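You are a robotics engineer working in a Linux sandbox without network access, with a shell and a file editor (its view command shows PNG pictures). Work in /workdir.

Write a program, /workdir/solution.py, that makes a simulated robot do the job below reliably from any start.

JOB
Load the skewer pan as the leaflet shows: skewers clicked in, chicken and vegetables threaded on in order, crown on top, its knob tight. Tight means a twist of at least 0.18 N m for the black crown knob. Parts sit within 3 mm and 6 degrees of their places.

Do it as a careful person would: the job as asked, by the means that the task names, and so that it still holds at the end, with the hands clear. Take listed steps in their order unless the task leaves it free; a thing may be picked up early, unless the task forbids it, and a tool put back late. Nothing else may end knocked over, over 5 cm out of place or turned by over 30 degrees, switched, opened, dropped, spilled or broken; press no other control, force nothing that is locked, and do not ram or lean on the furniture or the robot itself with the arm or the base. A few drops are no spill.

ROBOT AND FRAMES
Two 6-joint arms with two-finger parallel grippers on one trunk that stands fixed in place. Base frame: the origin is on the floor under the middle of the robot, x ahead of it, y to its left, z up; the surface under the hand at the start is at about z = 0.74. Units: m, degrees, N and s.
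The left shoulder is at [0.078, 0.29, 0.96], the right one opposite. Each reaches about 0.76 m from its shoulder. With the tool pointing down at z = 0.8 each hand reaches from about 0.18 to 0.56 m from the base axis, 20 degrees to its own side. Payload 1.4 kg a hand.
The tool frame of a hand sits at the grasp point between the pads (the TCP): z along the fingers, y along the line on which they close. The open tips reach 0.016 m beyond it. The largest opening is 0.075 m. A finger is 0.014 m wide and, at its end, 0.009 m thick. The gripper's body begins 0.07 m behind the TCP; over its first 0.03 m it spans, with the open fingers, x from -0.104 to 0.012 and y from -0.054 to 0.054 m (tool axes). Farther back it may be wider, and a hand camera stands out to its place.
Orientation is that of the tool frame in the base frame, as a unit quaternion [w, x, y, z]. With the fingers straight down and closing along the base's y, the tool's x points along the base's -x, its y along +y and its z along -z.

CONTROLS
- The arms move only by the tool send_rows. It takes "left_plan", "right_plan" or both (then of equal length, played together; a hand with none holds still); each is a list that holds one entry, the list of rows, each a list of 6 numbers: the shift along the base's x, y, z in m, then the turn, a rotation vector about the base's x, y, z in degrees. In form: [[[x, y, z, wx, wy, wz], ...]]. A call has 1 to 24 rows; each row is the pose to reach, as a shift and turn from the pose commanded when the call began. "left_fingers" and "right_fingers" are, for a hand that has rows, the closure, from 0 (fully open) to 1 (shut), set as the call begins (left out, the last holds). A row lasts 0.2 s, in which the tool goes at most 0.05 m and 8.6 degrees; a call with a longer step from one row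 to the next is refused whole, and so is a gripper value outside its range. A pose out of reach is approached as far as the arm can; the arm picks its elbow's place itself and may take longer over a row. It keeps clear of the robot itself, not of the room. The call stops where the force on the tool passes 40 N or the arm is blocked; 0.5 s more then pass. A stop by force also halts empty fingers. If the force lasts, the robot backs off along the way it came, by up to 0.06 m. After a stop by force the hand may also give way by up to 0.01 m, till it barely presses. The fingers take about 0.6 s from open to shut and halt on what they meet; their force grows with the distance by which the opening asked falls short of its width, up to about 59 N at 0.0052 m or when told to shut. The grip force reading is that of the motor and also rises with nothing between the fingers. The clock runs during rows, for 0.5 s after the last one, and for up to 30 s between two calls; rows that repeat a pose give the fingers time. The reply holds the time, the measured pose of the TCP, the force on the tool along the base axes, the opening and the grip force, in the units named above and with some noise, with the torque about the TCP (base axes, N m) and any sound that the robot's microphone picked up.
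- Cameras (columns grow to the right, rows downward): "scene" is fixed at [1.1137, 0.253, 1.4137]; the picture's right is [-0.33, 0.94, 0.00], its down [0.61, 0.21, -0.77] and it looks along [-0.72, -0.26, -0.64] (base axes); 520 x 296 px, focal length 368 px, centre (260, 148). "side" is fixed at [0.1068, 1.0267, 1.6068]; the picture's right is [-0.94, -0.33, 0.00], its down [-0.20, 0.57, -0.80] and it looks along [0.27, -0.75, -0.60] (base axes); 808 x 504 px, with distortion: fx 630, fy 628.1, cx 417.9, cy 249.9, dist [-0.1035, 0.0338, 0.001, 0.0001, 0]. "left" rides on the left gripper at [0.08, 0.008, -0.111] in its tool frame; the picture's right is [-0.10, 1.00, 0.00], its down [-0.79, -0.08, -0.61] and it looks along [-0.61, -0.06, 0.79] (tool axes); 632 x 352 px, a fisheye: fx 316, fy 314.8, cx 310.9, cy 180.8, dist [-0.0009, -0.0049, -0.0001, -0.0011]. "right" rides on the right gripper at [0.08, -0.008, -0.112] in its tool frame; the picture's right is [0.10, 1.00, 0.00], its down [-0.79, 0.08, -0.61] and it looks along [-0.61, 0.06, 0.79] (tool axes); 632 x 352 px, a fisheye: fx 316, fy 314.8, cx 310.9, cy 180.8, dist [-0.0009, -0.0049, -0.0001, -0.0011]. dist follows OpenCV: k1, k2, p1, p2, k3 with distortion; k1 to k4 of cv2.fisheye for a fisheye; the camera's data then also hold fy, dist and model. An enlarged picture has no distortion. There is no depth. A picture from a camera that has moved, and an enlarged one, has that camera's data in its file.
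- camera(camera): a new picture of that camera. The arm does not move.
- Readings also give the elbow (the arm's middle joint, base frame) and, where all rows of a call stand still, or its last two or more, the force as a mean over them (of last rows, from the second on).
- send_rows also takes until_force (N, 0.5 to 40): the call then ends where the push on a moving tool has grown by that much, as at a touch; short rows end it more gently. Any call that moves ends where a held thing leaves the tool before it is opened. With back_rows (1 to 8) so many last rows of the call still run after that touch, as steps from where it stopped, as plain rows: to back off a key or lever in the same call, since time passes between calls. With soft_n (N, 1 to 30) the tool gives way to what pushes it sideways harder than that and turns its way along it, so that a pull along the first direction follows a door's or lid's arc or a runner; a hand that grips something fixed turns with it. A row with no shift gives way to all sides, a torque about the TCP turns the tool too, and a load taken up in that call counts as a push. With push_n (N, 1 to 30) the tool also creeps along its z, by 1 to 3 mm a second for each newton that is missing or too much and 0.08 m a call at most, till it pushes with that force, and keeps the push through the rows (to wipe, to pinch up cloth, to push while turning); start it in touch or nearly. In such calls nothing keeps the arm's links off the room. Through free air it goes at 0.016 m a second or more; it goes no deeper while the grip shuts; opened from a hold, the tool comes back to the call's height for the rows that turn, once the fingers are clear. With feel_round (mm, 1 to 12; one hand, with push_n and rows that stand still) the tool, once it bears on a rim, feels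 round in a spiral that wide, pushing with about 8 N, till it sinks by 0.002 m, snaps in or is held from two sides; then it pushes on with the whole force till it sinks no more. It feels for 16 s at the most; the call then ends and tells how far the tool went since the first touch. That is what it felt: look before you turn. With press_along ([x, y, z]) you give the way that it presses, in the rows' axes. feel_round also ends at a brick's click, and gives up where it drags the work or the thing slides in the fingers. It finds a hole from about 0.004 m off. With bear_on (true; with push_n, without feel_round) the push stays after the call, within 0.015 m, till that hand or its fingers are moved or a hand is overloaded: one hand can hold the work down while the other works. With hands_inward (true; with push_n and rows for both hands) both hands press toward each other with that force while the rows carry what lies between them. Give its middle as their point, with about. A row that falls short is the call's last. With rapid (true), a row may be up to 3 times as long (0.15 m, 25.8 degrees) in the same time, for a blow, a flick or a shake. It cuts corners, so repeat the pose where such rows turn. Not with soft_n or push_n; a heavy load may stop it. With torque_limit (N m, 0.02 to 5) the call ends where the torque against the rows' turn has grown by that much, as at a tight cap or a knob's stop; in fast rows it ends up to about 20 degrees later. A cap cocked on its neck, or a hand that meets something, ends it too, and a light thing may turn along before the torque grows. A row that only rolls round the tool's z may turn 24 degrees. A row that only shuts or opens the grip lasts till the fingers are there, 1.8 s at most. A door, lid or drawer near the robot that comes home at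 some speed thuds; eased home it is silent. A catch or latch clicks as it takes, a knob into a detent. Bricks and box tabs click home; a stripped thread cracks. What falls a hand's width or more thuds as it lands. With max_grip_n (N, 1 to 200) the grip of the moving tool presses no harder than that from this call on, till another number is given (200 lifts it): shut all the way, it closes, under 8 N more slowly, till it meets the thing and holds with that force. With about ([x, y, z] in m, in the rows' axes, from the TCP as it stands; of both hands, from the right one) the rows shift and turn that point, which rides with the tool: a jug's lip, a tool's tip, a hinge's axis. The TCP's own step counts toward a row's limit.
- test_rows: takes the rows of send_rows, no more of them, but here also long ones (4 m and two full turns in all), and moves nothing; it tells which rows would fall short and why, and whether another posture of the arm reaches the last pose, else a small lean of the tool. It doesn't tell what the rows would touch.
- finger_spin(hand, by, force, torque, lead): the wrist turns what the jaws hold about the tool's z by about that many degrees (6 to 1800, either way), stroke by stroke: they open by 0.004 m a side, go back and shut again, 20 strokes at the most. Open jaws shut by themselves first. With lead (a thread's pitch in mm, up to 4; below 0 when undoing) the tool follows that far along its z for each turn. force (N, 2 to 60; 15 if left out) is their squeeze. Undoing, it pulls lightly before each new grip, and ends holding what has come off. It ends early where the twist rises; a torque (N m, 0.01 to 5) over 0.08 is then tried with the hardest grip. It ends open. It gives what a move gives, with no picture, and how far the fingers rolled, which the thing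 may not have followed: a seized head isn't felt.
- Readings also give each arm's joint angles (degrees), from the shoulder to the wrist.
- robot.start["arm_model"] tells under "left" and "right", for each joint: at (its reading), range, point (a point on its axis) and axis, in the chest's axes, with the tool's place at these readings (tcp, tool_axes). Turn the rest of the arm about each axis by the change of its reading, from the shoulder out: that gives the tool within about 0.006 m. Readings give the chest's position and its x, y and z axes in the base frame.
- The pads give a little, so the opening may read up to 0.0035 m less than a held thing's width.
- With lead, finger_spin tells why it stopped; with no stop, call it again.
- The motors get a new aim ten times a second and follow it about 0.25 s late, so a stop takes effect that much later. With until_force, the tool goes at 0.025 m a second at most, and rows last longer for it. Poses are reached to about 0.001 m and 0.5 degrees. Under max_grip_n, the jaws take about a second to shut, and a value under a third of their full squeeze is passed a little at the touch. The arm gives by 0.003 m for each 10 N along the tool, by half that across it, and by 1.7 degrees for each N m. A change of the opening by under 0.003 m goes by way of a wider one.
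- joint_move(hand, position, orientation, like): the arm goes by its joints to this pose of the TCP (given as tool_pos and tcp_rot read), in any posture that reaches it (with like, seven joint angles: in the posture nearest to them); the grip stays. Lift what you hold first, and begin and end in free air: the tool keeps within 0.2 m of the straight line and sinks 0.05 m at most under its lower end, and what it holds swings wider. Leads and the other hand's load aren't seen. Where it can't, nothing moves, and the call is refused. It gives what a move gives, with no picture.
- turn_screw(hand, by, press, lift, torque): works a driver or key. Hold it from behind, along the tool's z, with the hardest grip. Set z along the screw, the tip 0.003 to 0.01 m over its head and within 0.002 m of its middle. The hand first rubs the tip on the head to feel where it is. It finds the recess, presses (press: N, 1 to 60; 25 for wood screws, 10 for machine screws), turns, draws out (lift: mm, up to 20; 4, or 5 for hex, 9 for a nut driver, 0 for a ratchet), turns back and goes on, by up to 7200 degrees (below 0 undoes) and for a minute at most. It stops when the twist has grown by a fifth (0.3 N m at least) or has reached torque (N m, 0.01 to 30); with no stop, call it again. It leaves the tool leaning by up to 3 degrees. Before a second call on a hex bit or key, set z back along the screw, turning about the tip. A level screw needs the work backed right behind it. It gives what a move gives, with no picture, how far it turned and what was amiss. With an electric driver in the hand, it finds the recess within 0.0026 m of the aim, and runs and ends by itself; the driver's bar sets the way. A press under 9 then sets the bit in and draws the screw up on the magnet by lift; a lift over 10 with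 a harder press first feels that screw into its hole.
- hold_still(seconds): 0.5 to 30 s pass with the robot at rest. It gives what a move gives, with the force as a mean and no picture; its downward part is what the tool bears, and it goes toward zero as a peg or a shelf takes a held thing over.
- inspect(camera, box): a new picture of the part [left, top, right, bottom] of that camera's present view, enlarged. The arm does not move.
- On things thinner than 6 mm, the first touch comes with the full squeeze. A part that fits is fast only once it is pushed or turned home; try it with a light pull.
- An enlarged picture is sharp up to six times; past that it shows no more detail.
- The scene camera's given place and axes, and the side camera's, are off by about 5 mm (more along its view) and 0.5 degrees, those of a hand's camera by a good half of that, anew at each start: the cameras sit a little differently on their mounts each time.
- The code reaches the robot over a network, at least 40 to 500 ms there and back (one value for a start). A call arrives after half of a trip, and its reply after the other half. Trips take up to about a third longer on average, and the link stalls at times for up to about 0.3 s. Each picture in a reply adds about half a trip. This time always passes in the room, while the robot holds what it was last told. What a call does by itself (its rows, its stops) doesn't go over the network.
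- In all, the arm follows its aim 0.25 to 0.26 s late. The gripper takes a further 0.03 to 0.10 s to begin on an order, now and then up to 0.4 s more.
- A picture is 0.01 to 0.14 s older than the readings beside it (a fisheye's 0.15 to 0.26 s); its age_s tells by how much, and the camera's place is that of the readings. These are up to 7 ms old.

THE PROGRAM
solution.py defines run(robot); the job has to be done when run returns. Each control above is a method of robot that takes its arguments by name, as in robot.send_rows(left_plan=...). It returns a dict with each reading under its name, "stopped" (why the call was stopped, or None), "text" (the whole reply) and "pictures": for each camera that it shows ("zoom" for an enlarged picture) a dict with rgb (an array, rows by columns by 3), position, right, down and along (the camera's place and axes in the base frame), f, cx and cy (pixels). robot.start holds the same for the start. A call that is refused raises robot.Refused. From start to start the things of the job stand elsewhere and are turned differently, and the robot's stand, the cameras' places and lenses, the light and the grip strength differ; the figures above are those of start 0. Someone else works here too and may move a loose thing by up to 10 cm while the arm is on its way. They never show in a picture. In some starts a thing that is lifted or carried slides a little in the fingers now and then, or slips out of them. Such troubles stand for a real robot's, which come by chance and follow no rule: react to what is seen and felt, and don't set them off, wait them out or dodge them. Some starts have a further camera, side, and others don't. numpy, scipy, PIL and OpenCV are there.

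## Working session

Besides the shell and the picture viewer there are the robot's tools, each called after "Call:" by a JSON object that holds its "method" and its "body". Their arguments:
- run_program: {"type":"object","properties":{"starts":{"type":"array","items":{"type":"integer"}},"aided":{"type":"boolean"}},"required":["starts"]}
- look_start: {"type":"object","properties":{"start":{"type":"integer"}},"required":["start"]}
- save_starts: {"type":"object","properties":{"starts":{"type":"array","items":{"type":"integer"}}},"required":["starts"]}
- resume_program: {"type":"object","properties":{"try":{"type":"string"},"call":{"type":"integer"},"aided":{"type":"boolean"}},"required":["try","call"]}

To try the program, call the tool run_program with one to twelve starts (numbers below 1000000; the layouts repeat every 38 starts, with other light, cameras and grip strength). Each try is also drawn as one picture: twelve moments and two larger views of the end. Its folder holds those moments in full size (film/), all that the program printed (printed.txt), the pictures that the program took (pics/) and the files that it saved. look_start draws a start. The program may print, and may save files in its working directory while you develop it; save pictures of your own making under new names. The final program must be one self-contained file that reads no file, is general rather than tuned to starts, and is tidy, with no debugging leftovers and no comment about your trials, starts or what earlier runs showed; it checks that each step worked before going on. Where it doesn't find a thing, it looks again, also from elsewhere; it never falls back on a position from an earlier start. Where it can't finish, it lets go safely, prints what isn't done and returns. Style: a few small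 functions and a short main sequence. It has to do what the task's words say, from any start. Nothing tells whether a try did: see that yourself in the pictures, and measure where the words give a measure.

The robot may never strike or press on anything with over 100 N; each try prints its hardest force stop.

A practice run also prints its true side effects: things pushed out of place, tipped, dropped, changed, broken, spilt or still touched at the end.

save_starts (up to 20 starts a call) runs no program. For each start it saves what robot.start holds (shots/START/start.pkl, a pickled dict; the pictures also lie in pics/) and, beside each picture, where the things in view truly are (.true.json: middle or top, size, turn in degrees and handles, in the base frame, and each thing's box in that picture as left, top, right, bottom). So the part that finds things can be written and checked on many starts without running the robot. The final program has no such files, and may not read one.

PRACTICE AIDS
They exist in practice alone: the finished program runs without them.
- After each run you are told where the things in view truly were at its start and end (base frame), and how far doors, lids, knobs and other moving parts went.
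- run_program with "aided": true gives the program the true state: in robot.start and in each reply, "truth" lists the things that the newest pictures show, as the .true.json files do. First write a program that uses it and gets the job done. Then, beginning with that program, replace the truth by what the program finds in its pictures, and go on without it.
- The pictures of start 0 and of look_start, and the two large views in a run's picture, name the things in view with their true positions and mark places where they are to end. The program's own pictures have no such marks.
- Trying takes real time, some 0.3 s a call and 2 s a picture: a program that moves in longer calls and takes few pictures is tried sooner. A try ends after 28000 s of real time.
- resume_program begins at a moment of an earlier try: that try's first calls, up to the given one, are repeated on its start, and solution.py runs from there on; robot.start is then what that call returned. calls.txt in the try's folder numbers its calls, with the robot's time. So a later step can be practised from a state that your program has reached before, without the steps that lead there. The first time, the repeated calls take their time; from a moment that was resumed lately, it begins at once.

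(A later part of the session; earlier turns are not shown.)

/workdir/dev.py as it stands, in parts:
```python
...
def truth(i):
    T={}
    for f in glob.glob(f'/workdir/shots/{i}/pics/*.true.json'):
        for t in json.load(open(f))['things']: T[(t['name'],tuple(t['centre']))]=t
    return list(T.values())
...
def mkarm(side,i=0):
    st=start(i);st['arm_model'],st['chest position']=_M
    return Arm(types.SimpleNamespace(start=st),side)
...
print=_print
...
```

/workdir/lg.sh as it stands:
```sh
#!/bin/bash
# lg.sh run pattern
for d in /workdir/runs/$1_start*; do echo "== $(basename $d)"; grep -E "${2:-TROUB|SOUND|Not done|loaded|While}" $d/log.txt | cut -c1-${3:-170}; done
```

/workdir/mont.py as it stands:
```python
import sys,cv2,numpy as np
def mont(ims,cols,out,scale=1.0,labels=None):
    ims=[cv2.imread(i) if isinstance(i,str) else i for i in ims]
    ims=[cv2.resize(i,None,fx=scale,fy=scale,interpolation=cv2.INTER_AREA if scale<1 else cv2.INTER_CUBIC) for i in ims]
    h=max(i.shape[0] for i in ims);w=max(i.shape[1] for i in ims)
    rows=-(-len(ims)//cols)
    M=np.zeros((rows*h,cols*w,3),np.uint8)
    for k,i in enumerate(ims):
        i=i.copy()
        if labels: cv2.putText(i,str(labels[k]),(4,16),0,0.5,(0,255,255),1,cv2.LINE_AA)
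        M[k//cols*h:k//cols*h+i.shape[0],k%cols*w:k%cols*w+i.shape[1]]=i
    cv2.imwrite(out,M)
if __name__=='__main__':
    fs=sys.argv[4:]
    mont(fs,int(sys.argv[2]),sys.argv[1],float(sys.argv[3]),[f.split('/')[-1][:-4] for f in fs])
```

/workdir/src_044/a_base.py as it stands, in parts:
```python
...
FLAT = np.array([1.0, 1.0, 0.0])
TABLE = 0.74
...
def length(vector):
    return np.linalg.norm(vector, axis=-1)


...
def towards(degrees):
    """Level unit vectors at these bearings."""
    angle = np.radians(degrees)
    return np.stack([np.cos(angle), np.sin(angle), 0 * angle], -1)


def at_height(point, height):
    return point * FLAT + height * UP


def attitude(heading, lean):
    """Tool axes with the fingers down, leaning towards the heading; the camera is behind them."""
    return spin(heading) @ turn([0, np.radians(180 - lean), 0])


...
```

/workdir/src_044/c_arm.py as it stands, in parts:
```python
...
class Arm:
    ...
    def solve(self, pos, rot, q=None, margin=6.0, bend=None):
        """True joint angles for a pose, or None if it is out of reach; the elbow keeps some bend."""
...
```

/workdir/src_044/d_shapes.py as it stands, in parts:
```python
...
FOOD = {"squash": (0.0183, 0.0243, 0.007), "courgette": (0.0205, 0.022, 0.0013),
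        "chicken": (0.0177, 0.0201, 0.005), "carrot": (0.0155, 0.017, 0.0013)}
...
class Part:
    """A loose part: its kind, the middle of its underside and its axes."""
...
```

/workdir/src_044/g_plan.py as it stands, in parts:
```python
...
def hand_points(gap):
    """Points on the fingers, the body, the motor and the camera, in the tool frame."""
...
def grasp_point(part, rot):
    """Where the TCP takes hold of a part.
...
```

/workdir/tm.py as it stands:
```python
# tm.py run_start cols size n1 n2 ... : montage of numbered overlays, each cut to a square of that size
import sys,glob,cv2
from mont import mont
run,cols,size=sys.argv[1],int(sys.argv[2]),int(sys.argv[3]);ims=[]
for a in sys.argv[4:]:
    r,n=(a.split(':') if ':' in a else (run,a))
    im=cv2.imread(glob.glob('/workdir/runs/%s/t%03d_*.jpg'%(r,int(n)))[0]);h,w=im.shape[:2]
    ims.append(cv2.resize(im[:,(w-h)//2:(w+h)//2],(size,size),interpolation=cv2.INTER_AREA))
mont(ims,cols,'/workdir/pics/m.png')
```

Call:
{"method": "run_program", "body": {"starts": [118,131,134,135,138,139,140,146,148,149,150,151], "aided": true}}

```text
start 118: the program ran to its end; ended at 1878 s after 881 calls; force stops 0; side effects: none; picture: runs/044_start118/film.png
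truly, at the start (base frame, m): skewer pan middle [0.444, -0.214, 0.821], turned -97.0 degrees; squash round middle [0.179, -0.037, 0.751], turned -174.0 degrees; chicken chunk middle [0.271, 0.359, 0.751], turned 110.0 degrees; courgette round middle [0.198, 0.225, 0.758], turned 49.0 degrees; carrot round middle [0.527, 0.092, 0.751], turned -160.0 degrees; courgette round middle [0.396, 0.291, 0.761], turned -15.0 degrees; chicken chunk middle [0.21, 0.069, 0.761], turned 36.0 degrees; courgette round middle [0.497, 0.161, 0.751], turned 118.0 degrees; squash round middle [0.261, -0.044, 0.751], turned 104.0 degrees; carrot round middle [0.353, -0.037, 0.751], turned -98.0 degrees; chicken chunk middle [0.187, 0.35, 0.751], turned 116.0 degrees; carrot round middle [0.326, 0.091, 0.761], turned 39.0 degrees; squash round middle [0.516, -0.004, 0.751], turned 93.0 degrees; three-armed crown middle [0.246, -0.32, 0.749], turned -91.0 degrees; steel skewer middle [0.221, -0.124, 0.823], turned -98.0 degrees; steel skewer middle [0.215, -0.168, 0.823], turned -98.0 degrees
truly, at the end (base frame, m): skewer pan middle [0.444, -0.214, 0.821], turned -98.0 degrees; squash round middle [0.411, -0.23, 0.85], turned -115.0 degrees; chicken chunk middle [0.412, -0.229, 0.806], turned -24.0 degrees; courgette round middle [0.426, -0.123, 0.806], turned 79.0 degrees; carrot round middle [0.424, -0.123, 0.85], turned 171.0 degrees; courgette round middle [0.411, -0.231, 0.784], turned -95.0 degrees; chicken chunk middle [0.425, -0.123, 0.784], turned -23.0 degrees; courgette round middle [0.51, -0.189, 0.828], turned 73.0 degrees; squash round middle [0.425, -0.124, 0.828], turned 118.0 degrees; carrot round middle [0.411, -0.229, 0.828], turned -98.0 degrees; chicken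 chunk middle [0.51, -0.188, 0.85], turned 57.0 degrees; carrot round middle [0.51, -0.188, 0.806], turned -4.0 degrees; squash round middle [0.511, -0.189, 0.784], turned 75.0 degrees; three-armed crown middle [0.463, -0.182, 0.884], turned -98.0 degrees; steel skewer middle [0.51, -0.189, 0.823], turned 158.0 degrees; steel skewer middle [0.425, -0.123, 0.823], turned 174.0 degrees

start 131: the program ran to its end; ended at 1659 s after 852 calls; force stops 0; side effects: none; picture: runs/044_start131/film.png
truly, at the start (base frame, m): skewer pan middle [0.574, -0.285, 0.821], turned -89.0 degrees; squash round middle [0.481, 0.102, 0.761], turned 63.0 degrees; chicken chunk middle [0.337, 0.251, 0.751], turned 134.0 degrees; courgette round middle [0.515, -0.019, 0.761], turned -38.0 degrees; carrot round middle [0.652, -0.06, 0.751], turned -33.0 degrees; courgette round middle [0.386, -0.141, 0.751], turned 121.0 degrees; chicken chunk middle [0.636, 0.018, 0.751], turned -17.0 degrees; courgette round middle [0.406, 0.041, 0.761], turned -7.0 degrees; squash round middle [0.317, 0.009, 0.751], turned -41.0 degrees; carrot round middle [0.649, 0.124, 0.751], turned -30.0 degrees; chicken chunk middle [0.425, 0.24, 0.751], turned 81.0 degrees; carrot round middle [0.451, -0.034, 0.761], turned 171.0 degrees; squash round middle [0.526, 0.266, 0.751], turned 37.0 degrees; three-armed crown middle [0.401, -0.421, 0.749], turned -88.0 degrees; steel skewer middle [0.425, -0.216, 0.823], turned -93.0 degrees; steel skewer middle [0.422, -0.261, 0.823], turned -93.0 degrees
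truly, at the end (base frame, m): skewer pan middle [0.557, -0.281, 0.821], turned -71.0 degrees; squash round middle [0.604, -0.228, 0.784], turned 18.0 degrees; chicken chunk middle [0.499, -0.208, 0.784], turned 96.0 degrees; courgette round middle [0.5, -0.208, 0.806], turned -101.0 degrees; carrot round middle [0.533, -0.31, 0.828], turned -49.0 degrees; courgette round middle [0.605, -0.229, 0.828], turned 152.0 degrees; chicken chunk middle [0.604, -0.228, 0.85], turned -136.0 degrees; courgette round middle [0.534, -0.31, 0.784], turned -8.0 degrees; squash round middle [0.498, -0.208, 0.828], turned -93.0 degrees; carrot round middle [0.498, -0.208, 0.85], turned -106.0 degrees; chicken chunk middle [0.534, -0.31, 0.806], turned 53.0 degrees; carrot round middle [0.604, -0.229, 0.806], turned 126.0 degrees; squash round middle [0.533, -0.309, 0.85], turned 52.0 degrees; three-armed crown middle [0.56, -0.245, 0.884], turned -72.0 degrees; steel skewer middle [0.534, -0.31, 0.823], turned -168.0 degrees; steel skewer middle [0.499, -0.208, 0.823], turned -48.0 degrees

start 134: the program ran to its end; ended at 1718 s after 984 calls; force stops 0; side effects: none; picture: runs/044_start134/film.png
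truly, at the start (base frame, m): skewer pan middle [0.413, -0.183, 0.821], turned -90.0 degrees; squash round middle [0.328, 0.062, 0.761], turned -108.0 degrees; chicken chunk middle [0.223, 0.375, 0.751], turned 93.0 degrees; courgette round middle [0.228, 0.126, 0.761], turned -118.0 degrees; carrot round middle [0.57, 0.378, 0.751], turned 81.0 degrees; courgette round middle [0.312, -0.012, 0.751], turned -3.0 degrees; chicken chunk middle [0.173, 0.255, 0.751], turned -84.0 degrees; courgette round middle [0.498, 0.05, 0.751], turned 80.0 degrees; squash round middle [0.322, 0.222, 0.761], turned 18.0 degrees; carrot round middle [0.194, -0.061, 0.751], turned -75.0 degrees; chicken chunk middle [0.248, 0.308, 0.761], turned 28.0 degrees; carrot round middle [0.377, 0.325, 0.757], turned 9.0 degrees; squash round middle [0.523, 0.286, 0.751], turned 19.0 degrees; three-armed crown middle [0.214, -0.327, 0.749], turned 173.0 degrees; steel skewer middle [0.225, -0.12, 0.823], turned -93.0 degrees; steel skewer middle [0.223, -0.164, 0.823], turned -93.0 degrees
truly, at the end (base frame, m): skewer pan middle [0.413, -0.183, 0.821], turned -90.0 degrees; squash round middle [0.475, -0.15, 0.784], turned -150.0 degrees; chicken chunk middle [0.382, -0.203, 0.806], turned 10.0 degrees; courgette round middle [0.475, -0.149, 0.828], turned -164.0 degrees; carrot round middle [0.475, -0.15, 0.806], turned -5.0 degrees; courgette round middle [0.381, -0.096, 0.806], turned -3.0 degrees; chicken chunk middle [0.475, -0.149, 0.85], turned -132.0 degrees; courgette round middle [0.382, -0.203, 0.784], turned 65.0 degrees; squash round middle [0.381, -0.096, 0.828], turned -58.0 degrees; carrot round middle [0.194, -0.061, 0.751], turned -75.0 degrees; chicken chunk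 middle [0.382, -0.096, 0.784], turned -139.0 degrees; carrot round middle [0.382, -0.203, 0.828], turned -103.0 degrees; squash round middle [0.523, 0.286, 0.751], turned 19.0 degrees; three-armed crown middle [0.214, -0.327, 0.749], turned 173.0 degrees; steel skewer middle [0.475, -0.15, 0.823], turned 177.0 degrees; steel skewer middle [0.382, -0.096, 0.823], turned 177.0 degrees

start 135: the program ran to its end; ended at 1664 s after 704 calls; force stops 4, the hardest at 40 N; side effects: none; picture: runs/044_start135/film.png
truly, at the start (base frame, m): skewer pan middle [0.645, -0.19, 0.821], turned -88.0 degrees; squash round middle [0.735, 0.054, 0.751], turned 11.0 degrees; chicken chunk middle [0.377, 0.285, 0.751], turned -67.0 degrees; courgette round middle [0.727, 0.329, 0.751], turned 177.0 degrees; carrot round middle [0.372, 0.017, 0.751], turned -33.0 degrees; courgette round middle [0.558, 0.227, 0.761], turned 19.0 degrees; chicken chunk middle [0.373, 0.18, 0.751], turned 166.0 degrees; courgette round middle [0.441, -0.043, 0.751], turned -114.0 degrees; squash round middle [0.563, 0.301, 0.761], turned 26.0 degrees; carrot round middle [0.56, 0.064, 0.761], turned 45.0 degrees; chicken chunk middle [0.433, 0.354, 0.751], turned -31.0 degrees; carrot round middle [0.549, 0.125, 0.761], turned 171.0 degrees; squash round middle [0.704, 0.133, 0.751], turned 50.0 degrees; three-armed crown middle [0.445, -0.355, 0.749], turned 159.0 degrees; steel skewer middle [0.466, -0.108, 0.823], turned -86.0 degrees; steel skewer middle [0.469, -0.153, 0.823], turned -86.0 degrees
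truly, at the end (base frame, m): skewer pan middle [0.631, -0.271, 0.821], turned -45.0 degrees; squash round middle [0.735, 0.054, 0.751], turned 11.0 degrees; chicken chunk middle [0.623, -0.308, 0.806], turned -127.0 degrees; courgette round middle [0.547, -0.23, 0.806], turned 116.0 degrees; carrot round middle [0.623, -0.306, 0.828], turned -70.0 degrees; courgette round middle [0.652, -0.203, 0.828], turned 22.0 degrees; chicken chunk middle [0.547, -0.23, 0.784], turned 169.0 degrees; courgette round middle [0.623, -0.307, 0.784], turned 157.0 degrees; squash round middle [0.652, -0.204, 0.784], turned 53.0 degrees; carrot round middle [0.652, -0.203, 0.806], turned 19.0 degrees; chicken chunk middle [0.651, -0.203, 0.85], turned -150.0 degrees; carrot round middle [0.596, 0.104, 0.761], turned 173.0 degrees; squash round middle [0.548, -0.231, 0.828], turned -3.0 degrees; three-armed crown middle [0.445, -0.355, 0.749], turned 159.0 degrees; steel skewer middle [0.548, -0.231, 0.823], turned -57.0 degrees; steel skewer middle [0.623, -0.307, 0.823], turned -146.0 degrees

start 138: the program ran to its end; ended at 1763 s after 1008 calls; force stops 0; side effects: none; picture: runs/044_start138/film.png
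truly, at the start (base frame, m): skewer pan middle [0.462, -0.258, 0.821], turned -79.0 degrees; squash round middle [0.423, 0.157, 0.761], turned 145.0 degrees; chicken chunk middle [0.154, 0.129, 0.751], turned -54.0 degrees; courgette round middle [0.609, 0.185, 0.751], turned 38.0 degrees; carrot round middle [0.319, 0.143, 0.761], turned -65.0 degrees; courgette round middle [0.528, 0.29, 0.751], turned 30.0 degrees; chicken chunk middle [0.207, 0.314, 0.751], turned 121.0 degrees; courgette round middle [0.517, 0.042, 0.751], turned 54.0 degrees; squash round middle [0.31, 0.223, 0.761], turned 40.0 degrees; carrot round middle [0.367, 0.082, 0.761], turned -48.0 degrees; chicken chunk middle [0.235, 0.168, 0.761], turned 121.0 degrees; carrot round middle [0.179, -0.075, 0.751], turned 14.0 degrees; squash round middle [0.567, -0.056, 0.751], turned 119.0 degrees; three-armed crown middle [0.238, -0.412, 0.749], turned -86.0 degrees; steel skewer middle [0.285, -0.108, 0.823], turned -82.0 degrees; steel skewer middle [0.291, -0.152, 0.823], turned -82.0 degrees
truly, at the end (base frame, m): skewer pan middle [0.462, -0.258, 0.821], turned -79.0 degrees; squash round middle [0.425, 0.156, 0.761], turned 145.0 degrees; chicken chunk middle [0.154, 0.129, 0.751], turned -54.0 degrees; courgette round middle [0.415, -0.179, 0.806], turned -64.0 degrees; carrot round middle [0.435, -0.284, 0.828], turned -94.0 degrees; courgette round middle [0.516, -0.214, 0.828], turned -15.0 degrees; chicken chunk middle [0.435, -0.283, 0.806], turned 76.0 degrees; courgette round middle [0.435, -0.284, 0.784], turned 50.0 degrees; squash round middle [0.516, -0.214, 0.784], turned -32.0 degrees; carrot round middle [0.516, -0.214, 0.806], turned -60.0 degrees; chicken chunk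 middle [0.415, -0.178, 0.784], turned -29.0 degrees; carrot round middle [0.179, -0.075, 0.751], turned 14.0 degrees; squash round middle [0.415, -0.178, 0.828], turned 89.0 degrees; three-armed crown middle [0.238, -0.412, 0.749], turned -86.0 degrees; steel skewer middle [0.435, -0.284, 0.823], turned -160.0 degrees; steel skewer middle [0.415, -0.178, 0.823], turned -85.0 degrees

start 139: the program ran to its end; ended at 1707 s after 708 calls; force stops 0; side effects: none; picture: runs/044_start139/film.png
truly, at the start (base frame, m): skewer pan middle [0.63, -0.162, 0.821], turned -87.0 degrees; squash round middle [0.388, 0.042, 0.751], turned 77.0 degrees; chicken chunk middle [0.459, 0.362, 0.761], turned 139.0 degrees; courgette round middle [0.591, 0.316, 0.761], turned -132.0 degrees; carrot round middle [0.553, 0.199, 0.761], turned 123.0 degrees; courgette round middle [0.578, 0.016, 0.751], turned -90.0 degrees; chicken chunk middle [0.71, 0.378, 0.751], turned 94.0 degrees; courgette round middle [0.76, 0.3, 0.751], turned 172.0 degrees; squash round middle [0.466, 0.085, 0.761], turned -103.0 degrees; carrot round middle [0.698, 0.06, 0.751], turned -26.0 degrees; chicken chunk middle [0.504, 0.291, 0.761], turned -7.0 degrees; carrot round middle [0.371, 0.292, 0.751], turned -127.0 degrees; squash round middle [0.621, 0.174, 0.761], turned 16.0 degrees; three-armed crown middle [0.448, -0.291, 0.749], turned 85.0 degrees; steel skewer middle [0.42, -0.055, 0.823], turned -97.0 degrees; steel skewer middle [0.415, -0.1, 0.823], turned -97.0 degrees
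truly, at the end (base frame, m): skewer pan middle [0.558, -0.173, 0.821], turned -97.0 degrees; squash round middle [0.388, 0.042, 0.751], turned 77.0 degrees; chicken chunk middle [0.524, -0.189, 0.806], turned 68.0 degrees; courgette round middle [0.538, -0.083, 0.806], turned 155.0 degrees; carrot round middle [0.55, 0.195, 0.761], turned 123.0 degrees; courgette round middle [0.525, -0.189, 0.784], turned -120.0 degrees; chicken chunk middle [0.71, 0.378, 0.751], turned 94.0 degrees; courgette round middle [0.76, 0.3, 0.751], turned 172.0 degrees; squash round middle [0.624, -0.148, 0.784], turned -133.0 degrees; carrot round middle [0.698, 0.06, 0.751], turned -26.0 degrees; chicken chunk middle [0.538, -0.083, 0.784], turned -97.0 degrees; carrot round middle [0.623, -0.148, 0.806], turned 174.0 degrees; squash round middle [0.619, 0.17, 0.761], turned 16.0 degrees; three-armed crown middle [0.448, -0.291, 0.749], turned 85.0 degrees; steel skewer middle [0.525, -0.189, 0.823], turned -140.0 degrees; steel skewer middle [0.538, -0.083, 0.823], turned -156.0 degrees

start 140: the program ran to its end; ended at 2115 s after 1078 calls; force stops 0; side effects: none; picture: runs/044_start140/film.png
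truly, at the start (base frame, m): skewer pan middle [0.539, -0.067, 0.821], turned -87.0 degrees; squash round middle [0.503, 0.146, 0.761], turned -6.0 degrees; chicken chunk middle [0.561, 0.286, 0.751], turned -5.0 degrees; courgette round middle [0.485, 0.284, 0.761], turned -3.0 degrees; carrot round middle [0.555, 0.449, 0.751], turned -41.0 degrees; courgette round middle [0.602, 0.149, 0.751], turned -66.0 degrees; chicken chunk middle [0.29, 0.314, 0.757], turned 53.0 degrees; courgette round middle [0.675, 0.461, 0.751], turned -146.0 degrees; squash round middle [0.306, 0.225, 0.761], turned -32.0 degrees; carrot round middle [0.355, 0.342, 0.761], turned 16.0 degrees; chicken chunk middle [0.393, 0.463, 0.751], turned 88.0 degrees; carrot round middle [0.35, 0.396, 0.761], turned 72.0 degrees; squash round middle [0.613, 0.369, 0.751], turned 135.0 degrees; three-armed crown middle [0.342, -0.235, 0.749], turned -80.0 degrees; steel skewer middle [0.354, -0.01, 0.823], turned -120.0 degrees; steel skewer middle [0.332, -0.049, 0.823], turned -120.0 degrees
truly, at the end (base frame, m): skewer pan middle [0.474, -0.127, 0.821], turned -86.0 degrees; squash round middle [0.437, -0.041, 0.828], turned -96.0 degrees; chicken chunk middle [0.533, -0.089, 0.85], turned -139.0 degrees; courgette round middle [0.533, -0.09, 0.828], turned -63.0 degrees; carrot round middle [0.533, -0.089, 0.806], turned -144.0 degrees; courgette round middle [0.445, -0.149, 0.784], turned -110.0 degrees; chicken chunk middle [0.444, -0.149, 0.806], turned -54.0 degrees; courgette round middle [0.437, -0.042, 0.806], turned 94.0 degrees; squash round middle [0.534, -0.089, 0.784], turned -58.0 degrees; carrot round middle [0.437, -0.042, 0.85], turned -89.0 degrees; chicken chunk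 middle [0.438, -0.042, 0.784], turned -48.0 degrees; carrot round middle [0.445, -0.15, 0.828], turned -64.0 degrees; squash round middle [0.443, -0.149, 0.85], turned 75.0 degrees; three-armed crown middle [0.486, -0.093, 0.884], turned -86.0 degrees; steel skewer middle [0.437, -0.042, 0.823], turned -135.0 degrees; steel skewer middle [0.444, -0.149, 0.823], turned -179.0 degrees

start 146: the program ran to its end; ended at 2230 s after 1108 calls; force stops 1, the hardest at 40 N; side effects: none; picture: runs/044_start146/film.png
truly, at the start (base frame, m): skewer pan middle [0.552, -0.064, 0.821], turned -80.0 degrees; squash round middle [0.258, 0.413, 0.751], turned -46.0 degrees; chicken chunk middle [0.295, -0.046, 0.751], turned -78.0 degrees; courgette round middle [0.486, 0.169, 0.761], turned 7.0 degrees; carrot round middle [0.358, 0.307, 0.761], turned -176.0 degrees; courgette round middle [0.266, 0.244, 0.751], turned 97.0 degrees; chicken chunk middle [0.331, 0.459, 0.751], turned -95.0 degrees; courgette round middle [0.446, 0.249, 0.761], turned 71.0 degrees; squash round middle [0.592, 0.162, 0.751], turned 149.0 degrees; carrot round middle [0.274, 0.167, 0.751], turned 176.0 degrees; chicken chunk middle [0.433, 0.39, 0.761], turned -163.0 degrees; carrot round middle [0.333, 0.24, 0.761], turned 84.0 degrees; squash round middle [0.611, 0.312, 0.751], turned 135.0 degrees; three-armed crown middle [0.34, -0.162, 0.749], turned -90.0 degrees; steel skewer middle [0.387, 0.064, 0.823], turned -95.0 degrees; steel skewer middle [0.383, 0.019, 0.823], turned -95.0 degrees
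truly, at the end (base frame, m): skewer pan middle [0.49, -0.105, 0.821], turned -121.0 degrees; squash round middle [0.452, -0.106, 0.85], turned -31.0 degrees; chicken chunk middle [0.508, -0.013, 0.784], turned -78.0 degrees; courgette round middle [0.453, -0.106, 0.784], turned -37.0 degrees; carrot round middle [0.508, -0.014, 0.85], turned -175.0 degrees; courgette round middle [0.56, -0.109, 0.828], turned -159.0 degrees; chicken chunk middle [0.56, -0.108, 0.85], turned 38.0 degrees; courgette round middle [0.509, -0.014, 0.806], turned -34.0 degrees; squash round middle [0.508, -0.014, 0.828], turned 118.0 degrees; carrot round middle [0.56, -0.108, 0.806], turned -39.0 degrees; chicken chunk middle [0.453, -0.105, 0.806], turned 121.0 degrees; carrot round middle [0.452, -0.106, 0.828], turned 54.0 degrees; squash round middle [0.56, -0.108, 0.784], turned 16.0 degrees; three-armed crown middle [0.519, -0.084, 0.884], turned -122.0 degrees; steel skewer middle [0.453, -0.106, 0.823], turned 174.0 degrees; steel skewer middle [0.509, -0.014, 0.823], turned 176.0 degrees

start 148: the program ran to its end; ended at 2023 s after 947 calls; force stops 0; side effects: none; picture: runs/044_start148/film.png
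truly, at the start (base frame, m): skewer pan middle [0.463, -0.033, 0.821], turned -90.0 degrees; squash round middle [0.279, 0.446, 0.761], turned 3.0 degrees; chicken chunk middle [0.248, 0.118, 0.751], turned -166.0 degrees; courgette round middle [0.498, 0.391, 0.758], turned -113.0 degrees; carrot round middle [0.226, 0.275, 0.751], turned -53.0 degrees; courgette round middle [0.361, 0.217, 0.761], turned -75.0 degrees; chicken chunk middle [0.579, 0.482, 0.751], turned -176.0 degrees; courgette round middle [0.545, 0.26, 0.751], turned -175.0 degrees; squash round middle [0.576, 0.17, 0.751], turned -116.0 degrees; carrot round middle [0.307, 0.319, 0.761], turned -73.0 degrees; chicken chunk middle [0.404, 0.513, 0.751], turned 46.0 degrees; carrot round middle [0.404, 0.136, 0.751], turned 75.0 degrees; squash round middle [0.442, 0.261, 0.761], turned 103.0 degrees; three-armed crown middle [0.298, -0.205, 0.749], turned -87.0 degrees; steel skewer middle [0.294, 0.032, 0.823], turned -102.0 degrees; steel skewer middle [0.284, -0.012, 0.823], turned -102.0 degrees
truly, at the end (base frame, m): skewer pan middle [0.443, -0.041, 0.821], turned -88.0 degrees; squash round middle [0.412, -0.064, 0.85], turned -101.0 degrees; chicken chunk middle [0.408, 0.045, 0.784], turned -166.0 degrees; courgette round middle [0.407, 0.044, 0.806], turned -156.0 degrees; carrot round middle [0.407, 0.044, 0.85], turned -8.0 degrees; courgette round middle [0.413, -0.063, 0.784], turned -106.0 degrees; chicken chunk middle [0.413, -0.063, 0.806], turned 124.0 degrees; courgette round middle [0.503, -0.006, 0.828], turned 157.0 degrees; squash round middle [0.407, 0.044, 0.828], turned -131.0 degrees; carrot round middle [0.412, -0.063, 0.828], turned -119.0 degrees; chicken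 chunk middle [0.503, -0.005, 0.85], turned -45.0 degrees; carrot round middle [0.502, -0.005, 0.806], turned 31.0 degrees; squash round middle [0.503, -0.005, 0.784], turned 88.0 degrees; three-armed crown middle [0.456, -0.008, 0.884], turned -88.0 degrees; steel skewer middle [0.408, 0.044, 0.823], turned -133.0 degrees; steel skewer middle [0.413, -0.063, 0.823], turned -164.0 degrees

start 149: the program ran to its end; ended at 2269 s after 1071 calls; force stops 0; side effects: none; picture: runs/044_start149/film.png
truly, at the start (base frame, m): skewer pan middle [0.523, -0.123, 0.821], turned -87.0 degrees; squash round middle [0.274, 0.054, 0.757], turned -143.0 degrees; chicken chunk middle [0.26, 0.272, 0.761], turned 51.0 degrees; courgette round middle [0.351, 0.415, 0.751], turned -27.0 degrees; carrot round middle [0.377, 0.13, 0.761], turned -8.0 degrees; courgette round middle [0.362, 0.213, 0.761], turned -133.0 degrees; chicken chunk middle [0.315, 0.139, 0.761], turned 71.0 degrees; courgette round middle [0.453, 0.138, 0.761], turned -121.0 degrees; squash round middle [0.394, 0.054, 0.757], turned -1.0 degrees; carrot round middle [0.545, 0.297, 0.751], turned -169.0 degrees; chicken chunk middle [0.442, 0.227, 0.761], turned -57.0 degrees; carrot round middle [0.614, 0.069, 0.751], turned 10.0 degrees; squash round middle [0.562, 0.218, 0.751], turned 47.0 degrees; three-armed crown middle [0.291, -0.259, 0.749], turned -95.0 degrees; steel skewer middle [0.317, -0.053, 0.823], turned -103.0 degrees; steel skewer middle [0.307, -0.097, 0.823], turned -103.0 degrees
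truly, at the end (base frame, m): skewer pan middle [0.473, -0.118, 0.821], turned -94.0 degrees; squash round middle [0.537, -0.088, 0.784], turned 144.0 degrees; chicken chunk middle [0.44, -0.136, 0.806], turned 9.0 degrees; courgette round middle [0.537, -0.089, 0.828], turned -57.0 degrees; carrot round middle [0.536, -0.089, 0.806], turned -39.0 degrees; courgette round middle [0.447, -0.028, 0.806], turned -104.0 degrees; chicken chunk middle [0.448, -0.029, 0.784], turned 119.0 degrees; courgette round middle [0.44, -0.136, 0.784], turned -135.0 degrees; squash round middle [0.447, -0.029, 0.828], turned 41.0 degrees; carrot round middle [0.447, -0.029, 0.85], turned -141.0 degrees; chicken chunk middle [0.536, -0.088, 0.85], turned -178.0 degrees; carrot round middle [0.441, -0.136, 0.828], turned -19.0 degrees; squash round middle [0.44, -0.136, 0.85], turned 63.0 degrees; three-armed crown middle [0.489, -0.085, 0.884], turned -94.0 degrees; steel skewer middle [0.447, -0.029, 0.823], turned -147.0 degrees; steel skewer middle [0.44, -0.136, 0.823], turned -177.0 degrees

start 150: the program ran to its end; ended at 1963 s after 942 calls; force stops 0; side effects: none; picture: runs/044_start150/film.png
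truly, at the start (base frame, m): skewer pan middle [0.55, -0.23, 0.821], turned -90.0 degrees; squash round middle [0.437, -0.027, 0.761], turned 82.0 degrees; chicken chunk middle [0.378, 0.297, 0.751], turned -12.0 degrees; courgette round middle [0.649, 0.144, 0.751], turned -119.0 degrees; carrot round middle [0.269, 0.01, 0.751], turned 3.0 degrees; courgette round middle [0.42, 0.049, 0.761], turned -141.0 degrees; chicken chunk middle [0.639, 0.254, 0.751], turned -86.0 degrees; courgette round middle [0.299, 0.281, 0.756], turned -145.0 degrees; squash round middle [0.314, -0.082, 0.751], turned 134.0 degrees; carrot round middle [0.544, 0.293, 0.751], turned -69.0 degrees; chicken chunk middle [0.278, 0.204, 0.751], turned 160.0 degrees; carrot round middle [0.623, -0.058, 0.751], turned -62.0 degrees; squash round middle [0.514, 0.053, 0.761], turned 86.0 degrees; three-armed crown middle [0.365, -0.398, 0.749], turned -92.0 degrees; steel skewer middle [0.377, -0.156, 0.823], turned -86.0 degrees; steel skewer middle [0.38, -0.201, 0.823], turned -86.0 degrees
truly, at the end (base frame, m): skewer pan middle [0.503, -0.207, 0.821], turned -106.0 degrees; squash round middle [0.572, -0.193, 0.784], turned 35.0 degrees; chicken chunk middle [0.571, -0.192, 0.85], turned -164.0 degrees; courgette round middle [0.497, -0.114, 0.806], turned -134.0 degrees; carrot round middle [0.572, -0.192, 0.806], turned -131.0 degrees; courgette round middle [0.468, -0.219, 0.784], turned -172.0 degrees; chicken chunk middle [0.498, -0.115, 0.784], turned -117.0 degrees; courgette round middle [0.571, -0.193, 0.828], turned 149.0 degrees; squash round middle [0.497, -0.116, 0.828], turned 119.0 degrees; carrot round middle [0.468, -0.218, 0.828], turned -67.0 degrees; chicken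 chunk middle [0.468, -0.218, 0.806], turned 100.0 degrees; carrot round middle [0.497, -0.115, 0.85], turned 0.0 degrees; squash round middle [0.467, -0.218, 0.85], turned 56.0 degrees; three-armed crown middle [0.526, -0.18, 0.884], turned -106.0 degrees; steel skewer middle [0.498, -0.115, 0.823], turned -132.0 degrees; steel skewer middle [0.468, -0.218, 0.823], turned -133.0 degrees

start 151: the program ran to its end; ended at 2092 s after 1004 calls; force stops 0; side effects: none; picture: runs/044_start151/film.png
truly, at the start (base frame, m): skewer pan middle [0.559, -0.172, 0.821], turned -91.0 degrees; squash round middle [0.419, -0.024, 0.751], turned 5.0 degrees; chicken chunk middle [0.33, 0.243, 0.751], turned -44.0 degrees; courgette round middle [0.685, 0.297, 0.751], turned -154.0 degrees; carrot round middle [0.391, 0.326, 0.757], turned 69.0 degrees; courgette round middle [0.426, 0.159, 0.761], turned 154.0 degrees; chicken chunk middle [0.519, 0.281, 0.761], turned -121.0 degrees; courgette round middle [0.634, 0.002, 0.751], turned -93.0 degrees; squash round middle [0.345, 0.027, 0.757], turned -157.0 degrees; carrot round middle [0.529, 0.22, 0.761], turned 90.0 degrees; chicken chunk middle [0.602, 0.247, 0.756], turned -38.0 degrees; carrot round middle [0.65, 0.13, 0.751], turned -73.0 degrees; squash round middle [0.489, 0.044, 0.761], turned 78.0 degrees; three-armed crown middle [0.341, -0.336, 0.749], turned 71.0 degrees; steel skewer middle [0.372, -0.117, 0.823], turned -83.0 degrees; steel skewer middle [0.378, -0.161, 0.823], turned -83.0 degrees
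truly, at the end (base frame, m): skewer pan middle [0.504, -0.166, 0.821], turned -116.0 degrees; squash round middle [0.515, -0.075, 0.828], turned 109.0 degrees; chicken chunk middle [0.468, -0.171, 0.806], turned -104.0 degrees; courgette round middle [0.575, -0.164, 0.828], turned 162.0 degrees; carrot round middle [0.515, -0.074, 0.85], turned -76.0 degrees; courgette round middle [0.468, -0.171, 0.784], turned 132.0 degrees; chicken chunk middle [0.575, -0.164, 0.85], turned 88.0 degrees; courgette round middle [0.515, -0.074, 0.806], turned -98.0 degrees; squash round middle [0.467, -0.171, 0.85], turned -133.0 degrees; carrot round middle [0.467, -0.171, 0.828], turned 90.0 degrees; chicken chunk middle [0.516, -0.075, 0.784], turned -59.0 degrees; carrot round middle [0.575, -0.164, 0.806], turned -117.0 degrees; squash round middle [0.575, -0.164, 0.784], turned 49.0 degrees; three-armed crown middle [0.506, -0.144, 0.884], turned 123.0 degrees; steel skewer middle [0.515, -0.074, 0.823], turned -159.0 degrees; steel skewer middle [0.468, -0.171, 0.823], turned -159.0 degrees
```

```bash
cd /workdir && ./lg.sh 044 'TROUB|Not done|loaded|While|thud' 130
```

```text
== 044_start118
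The pan is loaded.
== 044_start131
The pan is loaded.
== 044_start134
TROUBLE Looking again, as the left arm was stopped: stopped in row 4 (left hand): the held thing left the tool; the commanded pose
TROUBLE Looking again, as the fingers have missed the chicken
TROUBLE Looking again, as no carrot is found within reach
TROUBLE Looking again, as no carrot is found within reach
TROUBLE Looking again, as no carrot is found within reach
TROUBLE Looking again, as no carrot is found within reach
TROUBLE Looking again, as no carrot is found within reach
Not done: carrot on skewer 3, squash on skewer 1, crown, knob, tight
== 044_start135
TROUBLE Looking again, as the squash is not where it was
TROUBLE Looking again, as the left arm was stopped: stopped in row 4 (left hand): the force on the tool passed its limit at 40 N (
TROUBLE Looking again, as the squash is not where it was
TROUBLE Looking again, as the left arm was stopped: stopped in row 5 (left hand): the force on the tool passed its limit at 40 N (
TROUBLE Looking again, as the left arm was stopped: stopped in row 3 (left hand): the force on the tool passed its limit at 40 N (
While clearing the hands: the left arm was stopped: stopped in row 5 (left hand): the force on the tool passed its limit at 40 N (
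Not done: squash on skewer 1, carrot on skewer 3, crown, knob, tight
== 044_start138
TROUBLE Looking again, as the courgette is not where it was
TROUBLE Looking again, as the chicken is not where it was
TROUBLE Looking again, as no chicken is found within reach
TROUBLE Looking again, as the chicken is not where it was
TROUBLE Looking again, as the chicken is not where it was
TROUBLE Looking again, as the chicken is not where it was
Not done: chicken on skewer 2, squash on skewer 1, carrot on skewer 3, crown, knob, tight
== 044_start139
TROUBLE Looking again, as no courgette is found within reach
TROUBLE Looking again, as no courgette is found within reach
TROUBLE Looking again, as no courgette is found within reach
TROUBLE Looking again, as no courgette is found within reach
TROUBLE Looking again, as no courgette is found within reach
Not done: courgette on skewer 2, squash on skewer 3, carrot on skewer 1, chicken on skewer 2, carrot on skewer 3, squash on skewer
== 044_start140
TROUBLE Looking again, as the pan is not found
TROUBLE Looking again, as no knob is found within reach
The pan is loaded.
== 044_start146
TROUBLE Looking again, as the pan is not found
TROUBLE Looking again, as the right arm was stopped: stopped in row 7 (right hand): the force on the tool passed its limit at 40 N
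TROUBLE Looking again, as the crown is not where it was
The pan is loaded.
== 044_start148
The pan is loaded.
== 044_start149
TROUBLE Looking again, as the knob is not where it was
TROUBLE Looking again, as no knob is found within reach
TROUBLE Looking again, as no knob is found within reach
TROUBLE Looking again, as the knob is not where it was
TROUBLE Looking again, as no knob is found within reach
Not done: knob, tight
== 044_start150
TROUBLE Looking again, as the fingers have missed the knob
The pan is loaded.
== 044_start151
The pan is loaded.
```

```bash
cd /workdir && awk '/STEP squash on skewer 1/{f=1} f' runs/044_start135/log.txt | grep -E 'plan|grasp|TROUB|SOUND|REACH|LATE|PARTS|STEP|squash|While' | cut -c1-230 | head -60
```

```text
STEP squash on skewer 1 1442.8
plan pass left [(54, -15)]
  [421] squash 0.79 [733.0  56.0 744.2] [-0.3  0.3 -0.0]
  grasp t 1474.7 err [-56.8   2.1  52.3] [ 0.2  0.4 -0.3] F [1.6, -0.5, 4.2] gap 0.0723 []
  [423] squash 0.70 [734.1  55.0 743.0] [0.3 0.4 0.0]
  grasp t 1480.2 err [-11.1   1.3  22.0] [-0.4 -1.0 -0.3] F [-17.1, 5.7, 6.1] gap 0.0723 []
  [424] squash 0.73 [735.0  54.5 742.6] [0.9 0.6 0.0]
  grasp t 1484.3 err [-10.5   4.3  22.8] [-0.6 -1.4  0.2] F [-17.9, 5.6, 7.2] gap 0.0723 []
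  [425] squash 0.00 [735.1  55.8 742.6] [0.8 0.7 0.0]
TROUBLE Looking again, as the squash is not where it was
  LATE [ 0.0 -0.0 -1.2  2.4  0.0  0.0] t 1492.0 p [714.1  60.1 919.0] F [-15.5, 6.0, -1.2] gap 0.0723 []
   SOUND 631 ['stopped in row 4 (left hand): the force on the tool passed its limit at 40 N (the readings are from after the stop); the commanded pose is now the measured one']
TROUBLE Looking again, as the left arm was stopped: stopped in row 4 (left hand): the force on the tool passed its limit at 40 N (the readings are from after the stop); the commanded pose is now the measured one
  LATE [ 0.0  0.1 -0.0  2.2  0.0  0.0] t 1495.1 p [700.3  64.7 872.2] F [6.3, -2.7, 0.4] gap 0.0723 []
  LATE [ 0.9 -0.0  1.1 -2.1 -0.1  0.4] t 1504.0 p [ 232.6  514.4 1005.3] F [5.1, 6.7, 3.2] gap 0.0723 []
  LATE [-0.5 -1.9  2.2 -0.8  0.4  0.2] t 1525.2 p [ 470.9 -405.2  996.5] F [-10.5, 6.1, -5.6] gap 0.0609 []
  [448] squash 0.73 [725.3  66.1 744.5] [ 1.8  0.1 -0.0]
PARTS 6 ['boar 0.74 t0 [516.0 169.0]', 'crow 0.83 t0 16', 'bloc 1.00 t0 [ 467.0 -149.0]', 'knob 0.78 t0 [532.0 -22.0]', 'squa 0.79 t1 15', 'carr 0.85 t1 1']
STEP squash on skewer 1 1576.7
plan pass left [(54, 0)]
  [452] squash 0.77 [726.9  56.2 745.9] [ 1.6  1.0 -0.0]
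  grasp t 1633.5 err [-60.8   3.5  52.1] [ 0.6  1.0 -0.4] F [1.1, 0.0, 3.7] gap 0.0723 []
  [454] squash 0.68 [728.3  56.3 744.4] [ 1.3  2.6 -0.0]
  grasp t 1638.8 err [-17.7  -2.1   7.8] [ 0.0  0.2 -0.0] F [-19.0, 8.0, 2.7] gap 0.0723 []
  [455] squash 0.79 [729.3  55.9 744.3] [ 1.5  4.0 -0.0]
  grasp t 1643.1 err [-17.9   0.2   9.1] [ 0.1  0.2 -0.0] F [-19.2, 6.9, 3.4] gap 0.0723 []
  [456] squash 0.81 [729.9  56.4 744.0] [ 1.4  4.9 -0.1]
  grasp t 1647.3 err [-15.2   0.9   8.1] [ 0.0  0.3 -0.1] F [-19.1, 7.6, 2.6] gap 0.0723 []
  [457] squash 0.00 [729.9  56.4 744.0] [ 1.4  4.8 -0.1]
TROUBLE Looking again, as the squash is not where it was
   SOUND 700 ['left hand out of reach, approached as far as the arm can: row 4 (row 4: the arm is stretched; short by 0.013 m and 1.0 degrees)', 'stopped in row 5 (left hand): the force on the tool passed its limit at 40 N (the re
TROUBLE Looking again, as the left arm was stopped: stopped in row 5 (left hand): the force on the tool passed its limit at 40 N (the readings are from after the stop); the commanded pose is now the measured one
   SOUND 701 ['stopped in row 3 (left hand): the force on the tool passed its limit at 40 N (the readings are from after the stop); the commanded pose is now the measured one']
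TROUBLE Looking again, as the left arm was stopped: stopped in row 3 (left hand): the force on the tool passed its limit at 40 N (the readings are from after the stop); the commanded pose is now the measured one
   SOUND 702 ['stopped in row 5 (left hand): the force on the tool passed its limit at 40 N (the readings are from after the stop); the commanded pose is now the measured one']
While clearing the hands: the left arm was stopped: stopped in row 5 (left hand): the force on the tool passed its limit at 40 N (the readings are from after the stop); the commanded pose is now the measured one
Not done: squash on skewer 1, carrot on skewer 3, crown, knob, tight
```

```bash
cd /workdir && python tm.py 044_start135 3 520 423 424 425 455 456 457; grep -E "^(69[5-9]|70[0-3]) " runs/044_start135/calls.txt; grep -E "SOUND 700" runs/044_start135/log.txt
```

```text
695 1643.3 s inspect
696 1647.3 s send_rows
697 1647.5 s inspect
698 1650.2 s send_rows
699 1650.4 s inspect
700 1653.3 s send_rows
701 1654.7 s send_rows
702 1656.4 s send_rows
703 1662.0 s send_rows
   SOUND 700 ['left hand out of reach, approached as far as the arm can: row 4 (row 4: the arm is stretched; short by 0.013 m and 1.0 degrees)', 'stopped in row 5 (left hand): the force on the tool passed its limit at 40 N (the readings are from after the stop); the commanded pose is now the measured one']
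```

View /workdir/pics/m.png

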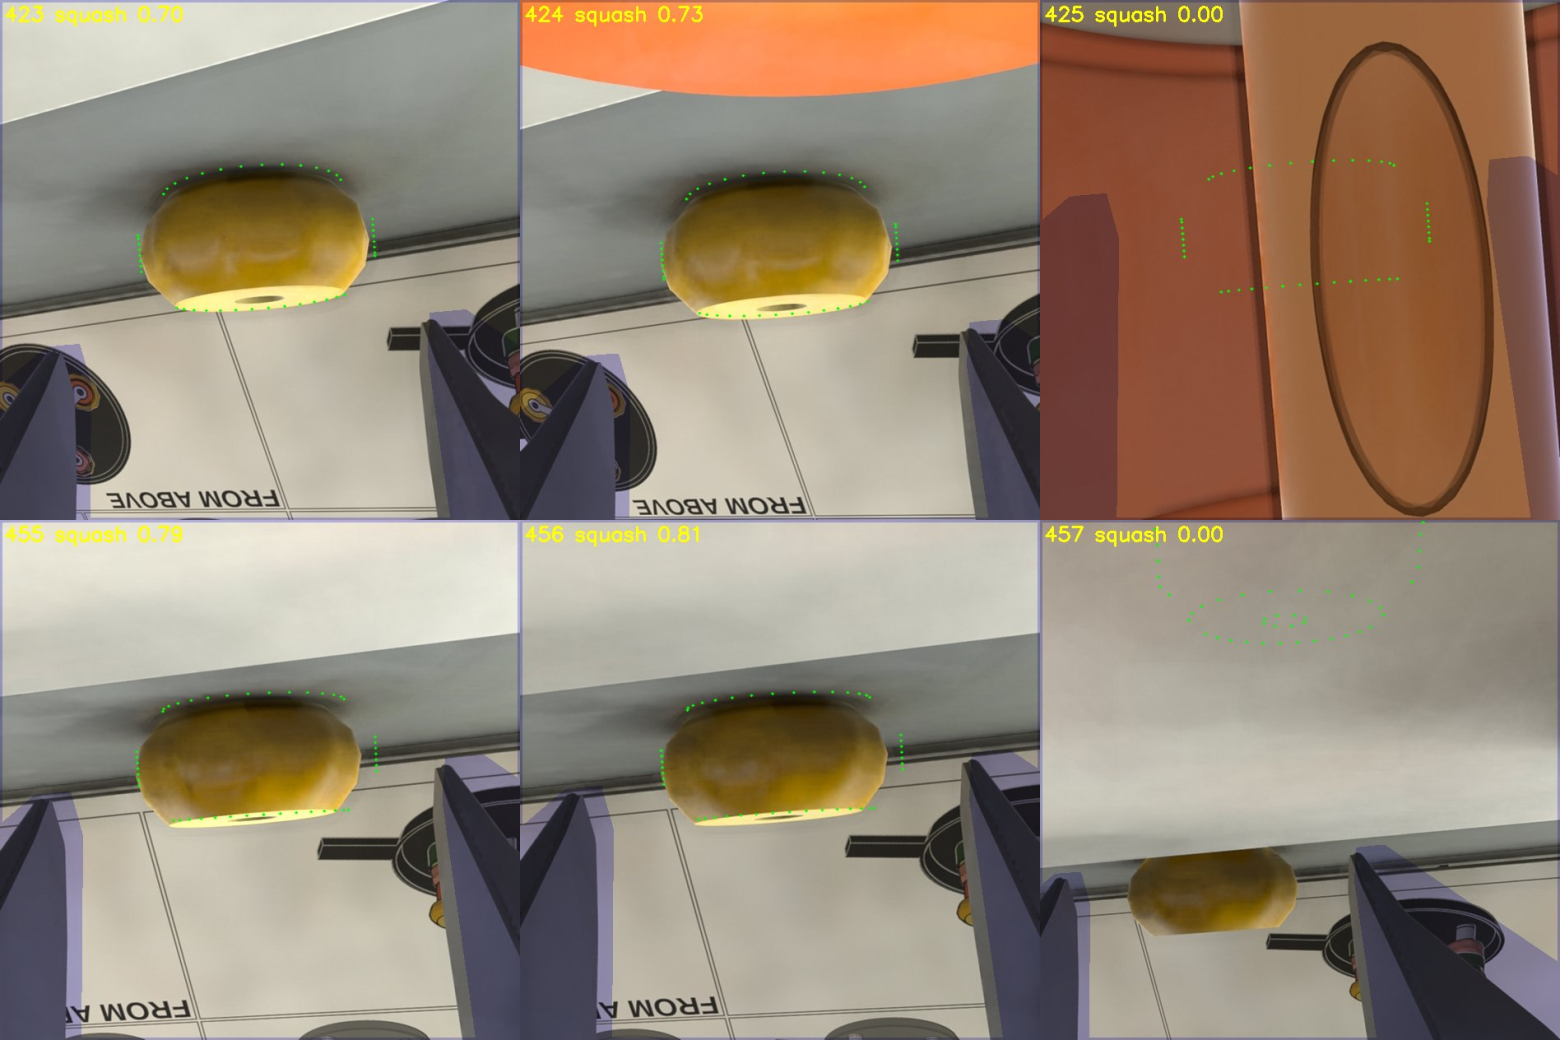

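```bash
cd /workdir && cat > reach.py <<'E'
from dev import *
A=mkarm('left')
print(A.base,A.points,A.limits)
for L in (30,35,40,45,47,49,52,54):
    out=[]
    for bend in (34,27,22,18):
        best=0
        for r in np.arange(.6,.75,.002):
            p=Part('squash',at_height(A.base+r*towards(0.),TABLE));rot=attitude(0,L)
            if A.solve(grasp_point(p,rot),rot,A.middle,bend=bend) is not None: best=r
        out.append(best)
    pts=hand_points(.07)@rot.T+grasp_point(p,rot)
    print(L,np.array(out)*1000,'lowest non-finger',(pts[hand_points(.07)[:,2]<-.03,2].min()-TABLE)*1000)
for i in range(38):
    T=[t for t in truth(i) if t['name'].split()[0] in FOOD]
    rs=[min(length((np.array(t['centre'])-b)*FLAT) for b in (A.base,A.base*[1,-1,1])) for t in T]
    far=[(t['name'][:4],round(r,3),t['centre'][:2]) for t,r in zip(T,rs) if r>.645]
    near=[(t['name'][:4],t['centre']) for t,r in zip(T,rs) if t['centre'][0]<.205]
    if far or near: print(i,len(T),far,near)
E
python reach.py
```

```text
[0.06 0.30 0.00] [[0.06 0.30 0.92]
 [0.08 0.31 0.96]
 [0.10 0.33 1.22]
 [0.30 0.47 1.23]
 [0.33 0.50 1.15]
 [0.30 0.47 1.12]] [[-148.00  -88.00    2.00  -88.00    2.00 -118.00]
 [ 173.00  118.00  175.00   88.00  178.00  118.00]]
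30 [612.00 618.00 620.00 620.00] lowest non-finger 41.70800344948533
35 [634.00 638.00 640.00 640.00] lowest non-finger 39.341470694957856
40 [654.00 658.00 660.00 660.00] lowest non-finger 36.052586122523486
45 [672.00 676.00 678.00 680.00] lowest non-finger 23.594791936449422
47 [680.00 684.00 686.00 688.00] lowest non-finger 21.102490939169382
49 [690.00 694.00 696.00 696.00] lowest non-finger 21.007226046983686
52 [700.00 704.00 706.00 706.00] lowest non-finger 13.284715280636128
54 [706.00 710.00 712.00 714.00] lowest non-finger 7.363459364485347
2 12 [] [('cour', [0.175, 0.269, 0.751])]
4 12 [] [('squa', [0.179, -0.037, 0.751]), ('cour', [0.198, 0.225, 0.758]), ('chic', [0.187, 0.35, 0.751])]
6 12 [('squa', np.float64(0.65), [0.636, 0.0])] []
7 12 [('squa', np.float64(0.654), [0.676, 0.081])] []
9 12 [('cour', np.float64(0.668), [0.664, 0.016]), ('chic', np.float64(0.668), [0.716, 0.173])] []
10 12 [('chic', np.float64(0.667), [0.711, 0.155])] []
15 12 [] [('chic', [0.14, 0.224, 0.751]), ('carr', [0.203, 0.288, 0.751])]
18 12 [('carr', np.float64(0.661), [0.667, 0.038])] []
20 12 [] [('chic', [0.173, 0.255, 0.751]), ('carr', [0.194, -0.061, 0.751])]
21 12 [('squa', np.float64(0.719), [0.735, 0.054]), ('cour', np.float64(0.668), [0.727, 0.329]), ('squa', np.float64(0.666), [0.704, 0.133])] []
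22 12 [('chic', np.float64(0.648), [0.662, 0.062])] []
24 12 [] [('chic', [0.154, 0.129, 0.751]), ('carr', [0.179, -0.075, 0.751])]
25 12 [('chic', np.float64(0.655), [0.71, 0.378]), ('cour', np.float64(0.7), [0.76, 0.3]), ('carr', np.float64(0.682), [0.698, 0.06])] []
31 12 [('carr', np.float64(0.668), [0.694, 0.091])] []
37 12 [('cour', np.float64(0.647), [0.634, 0.002])] []
```

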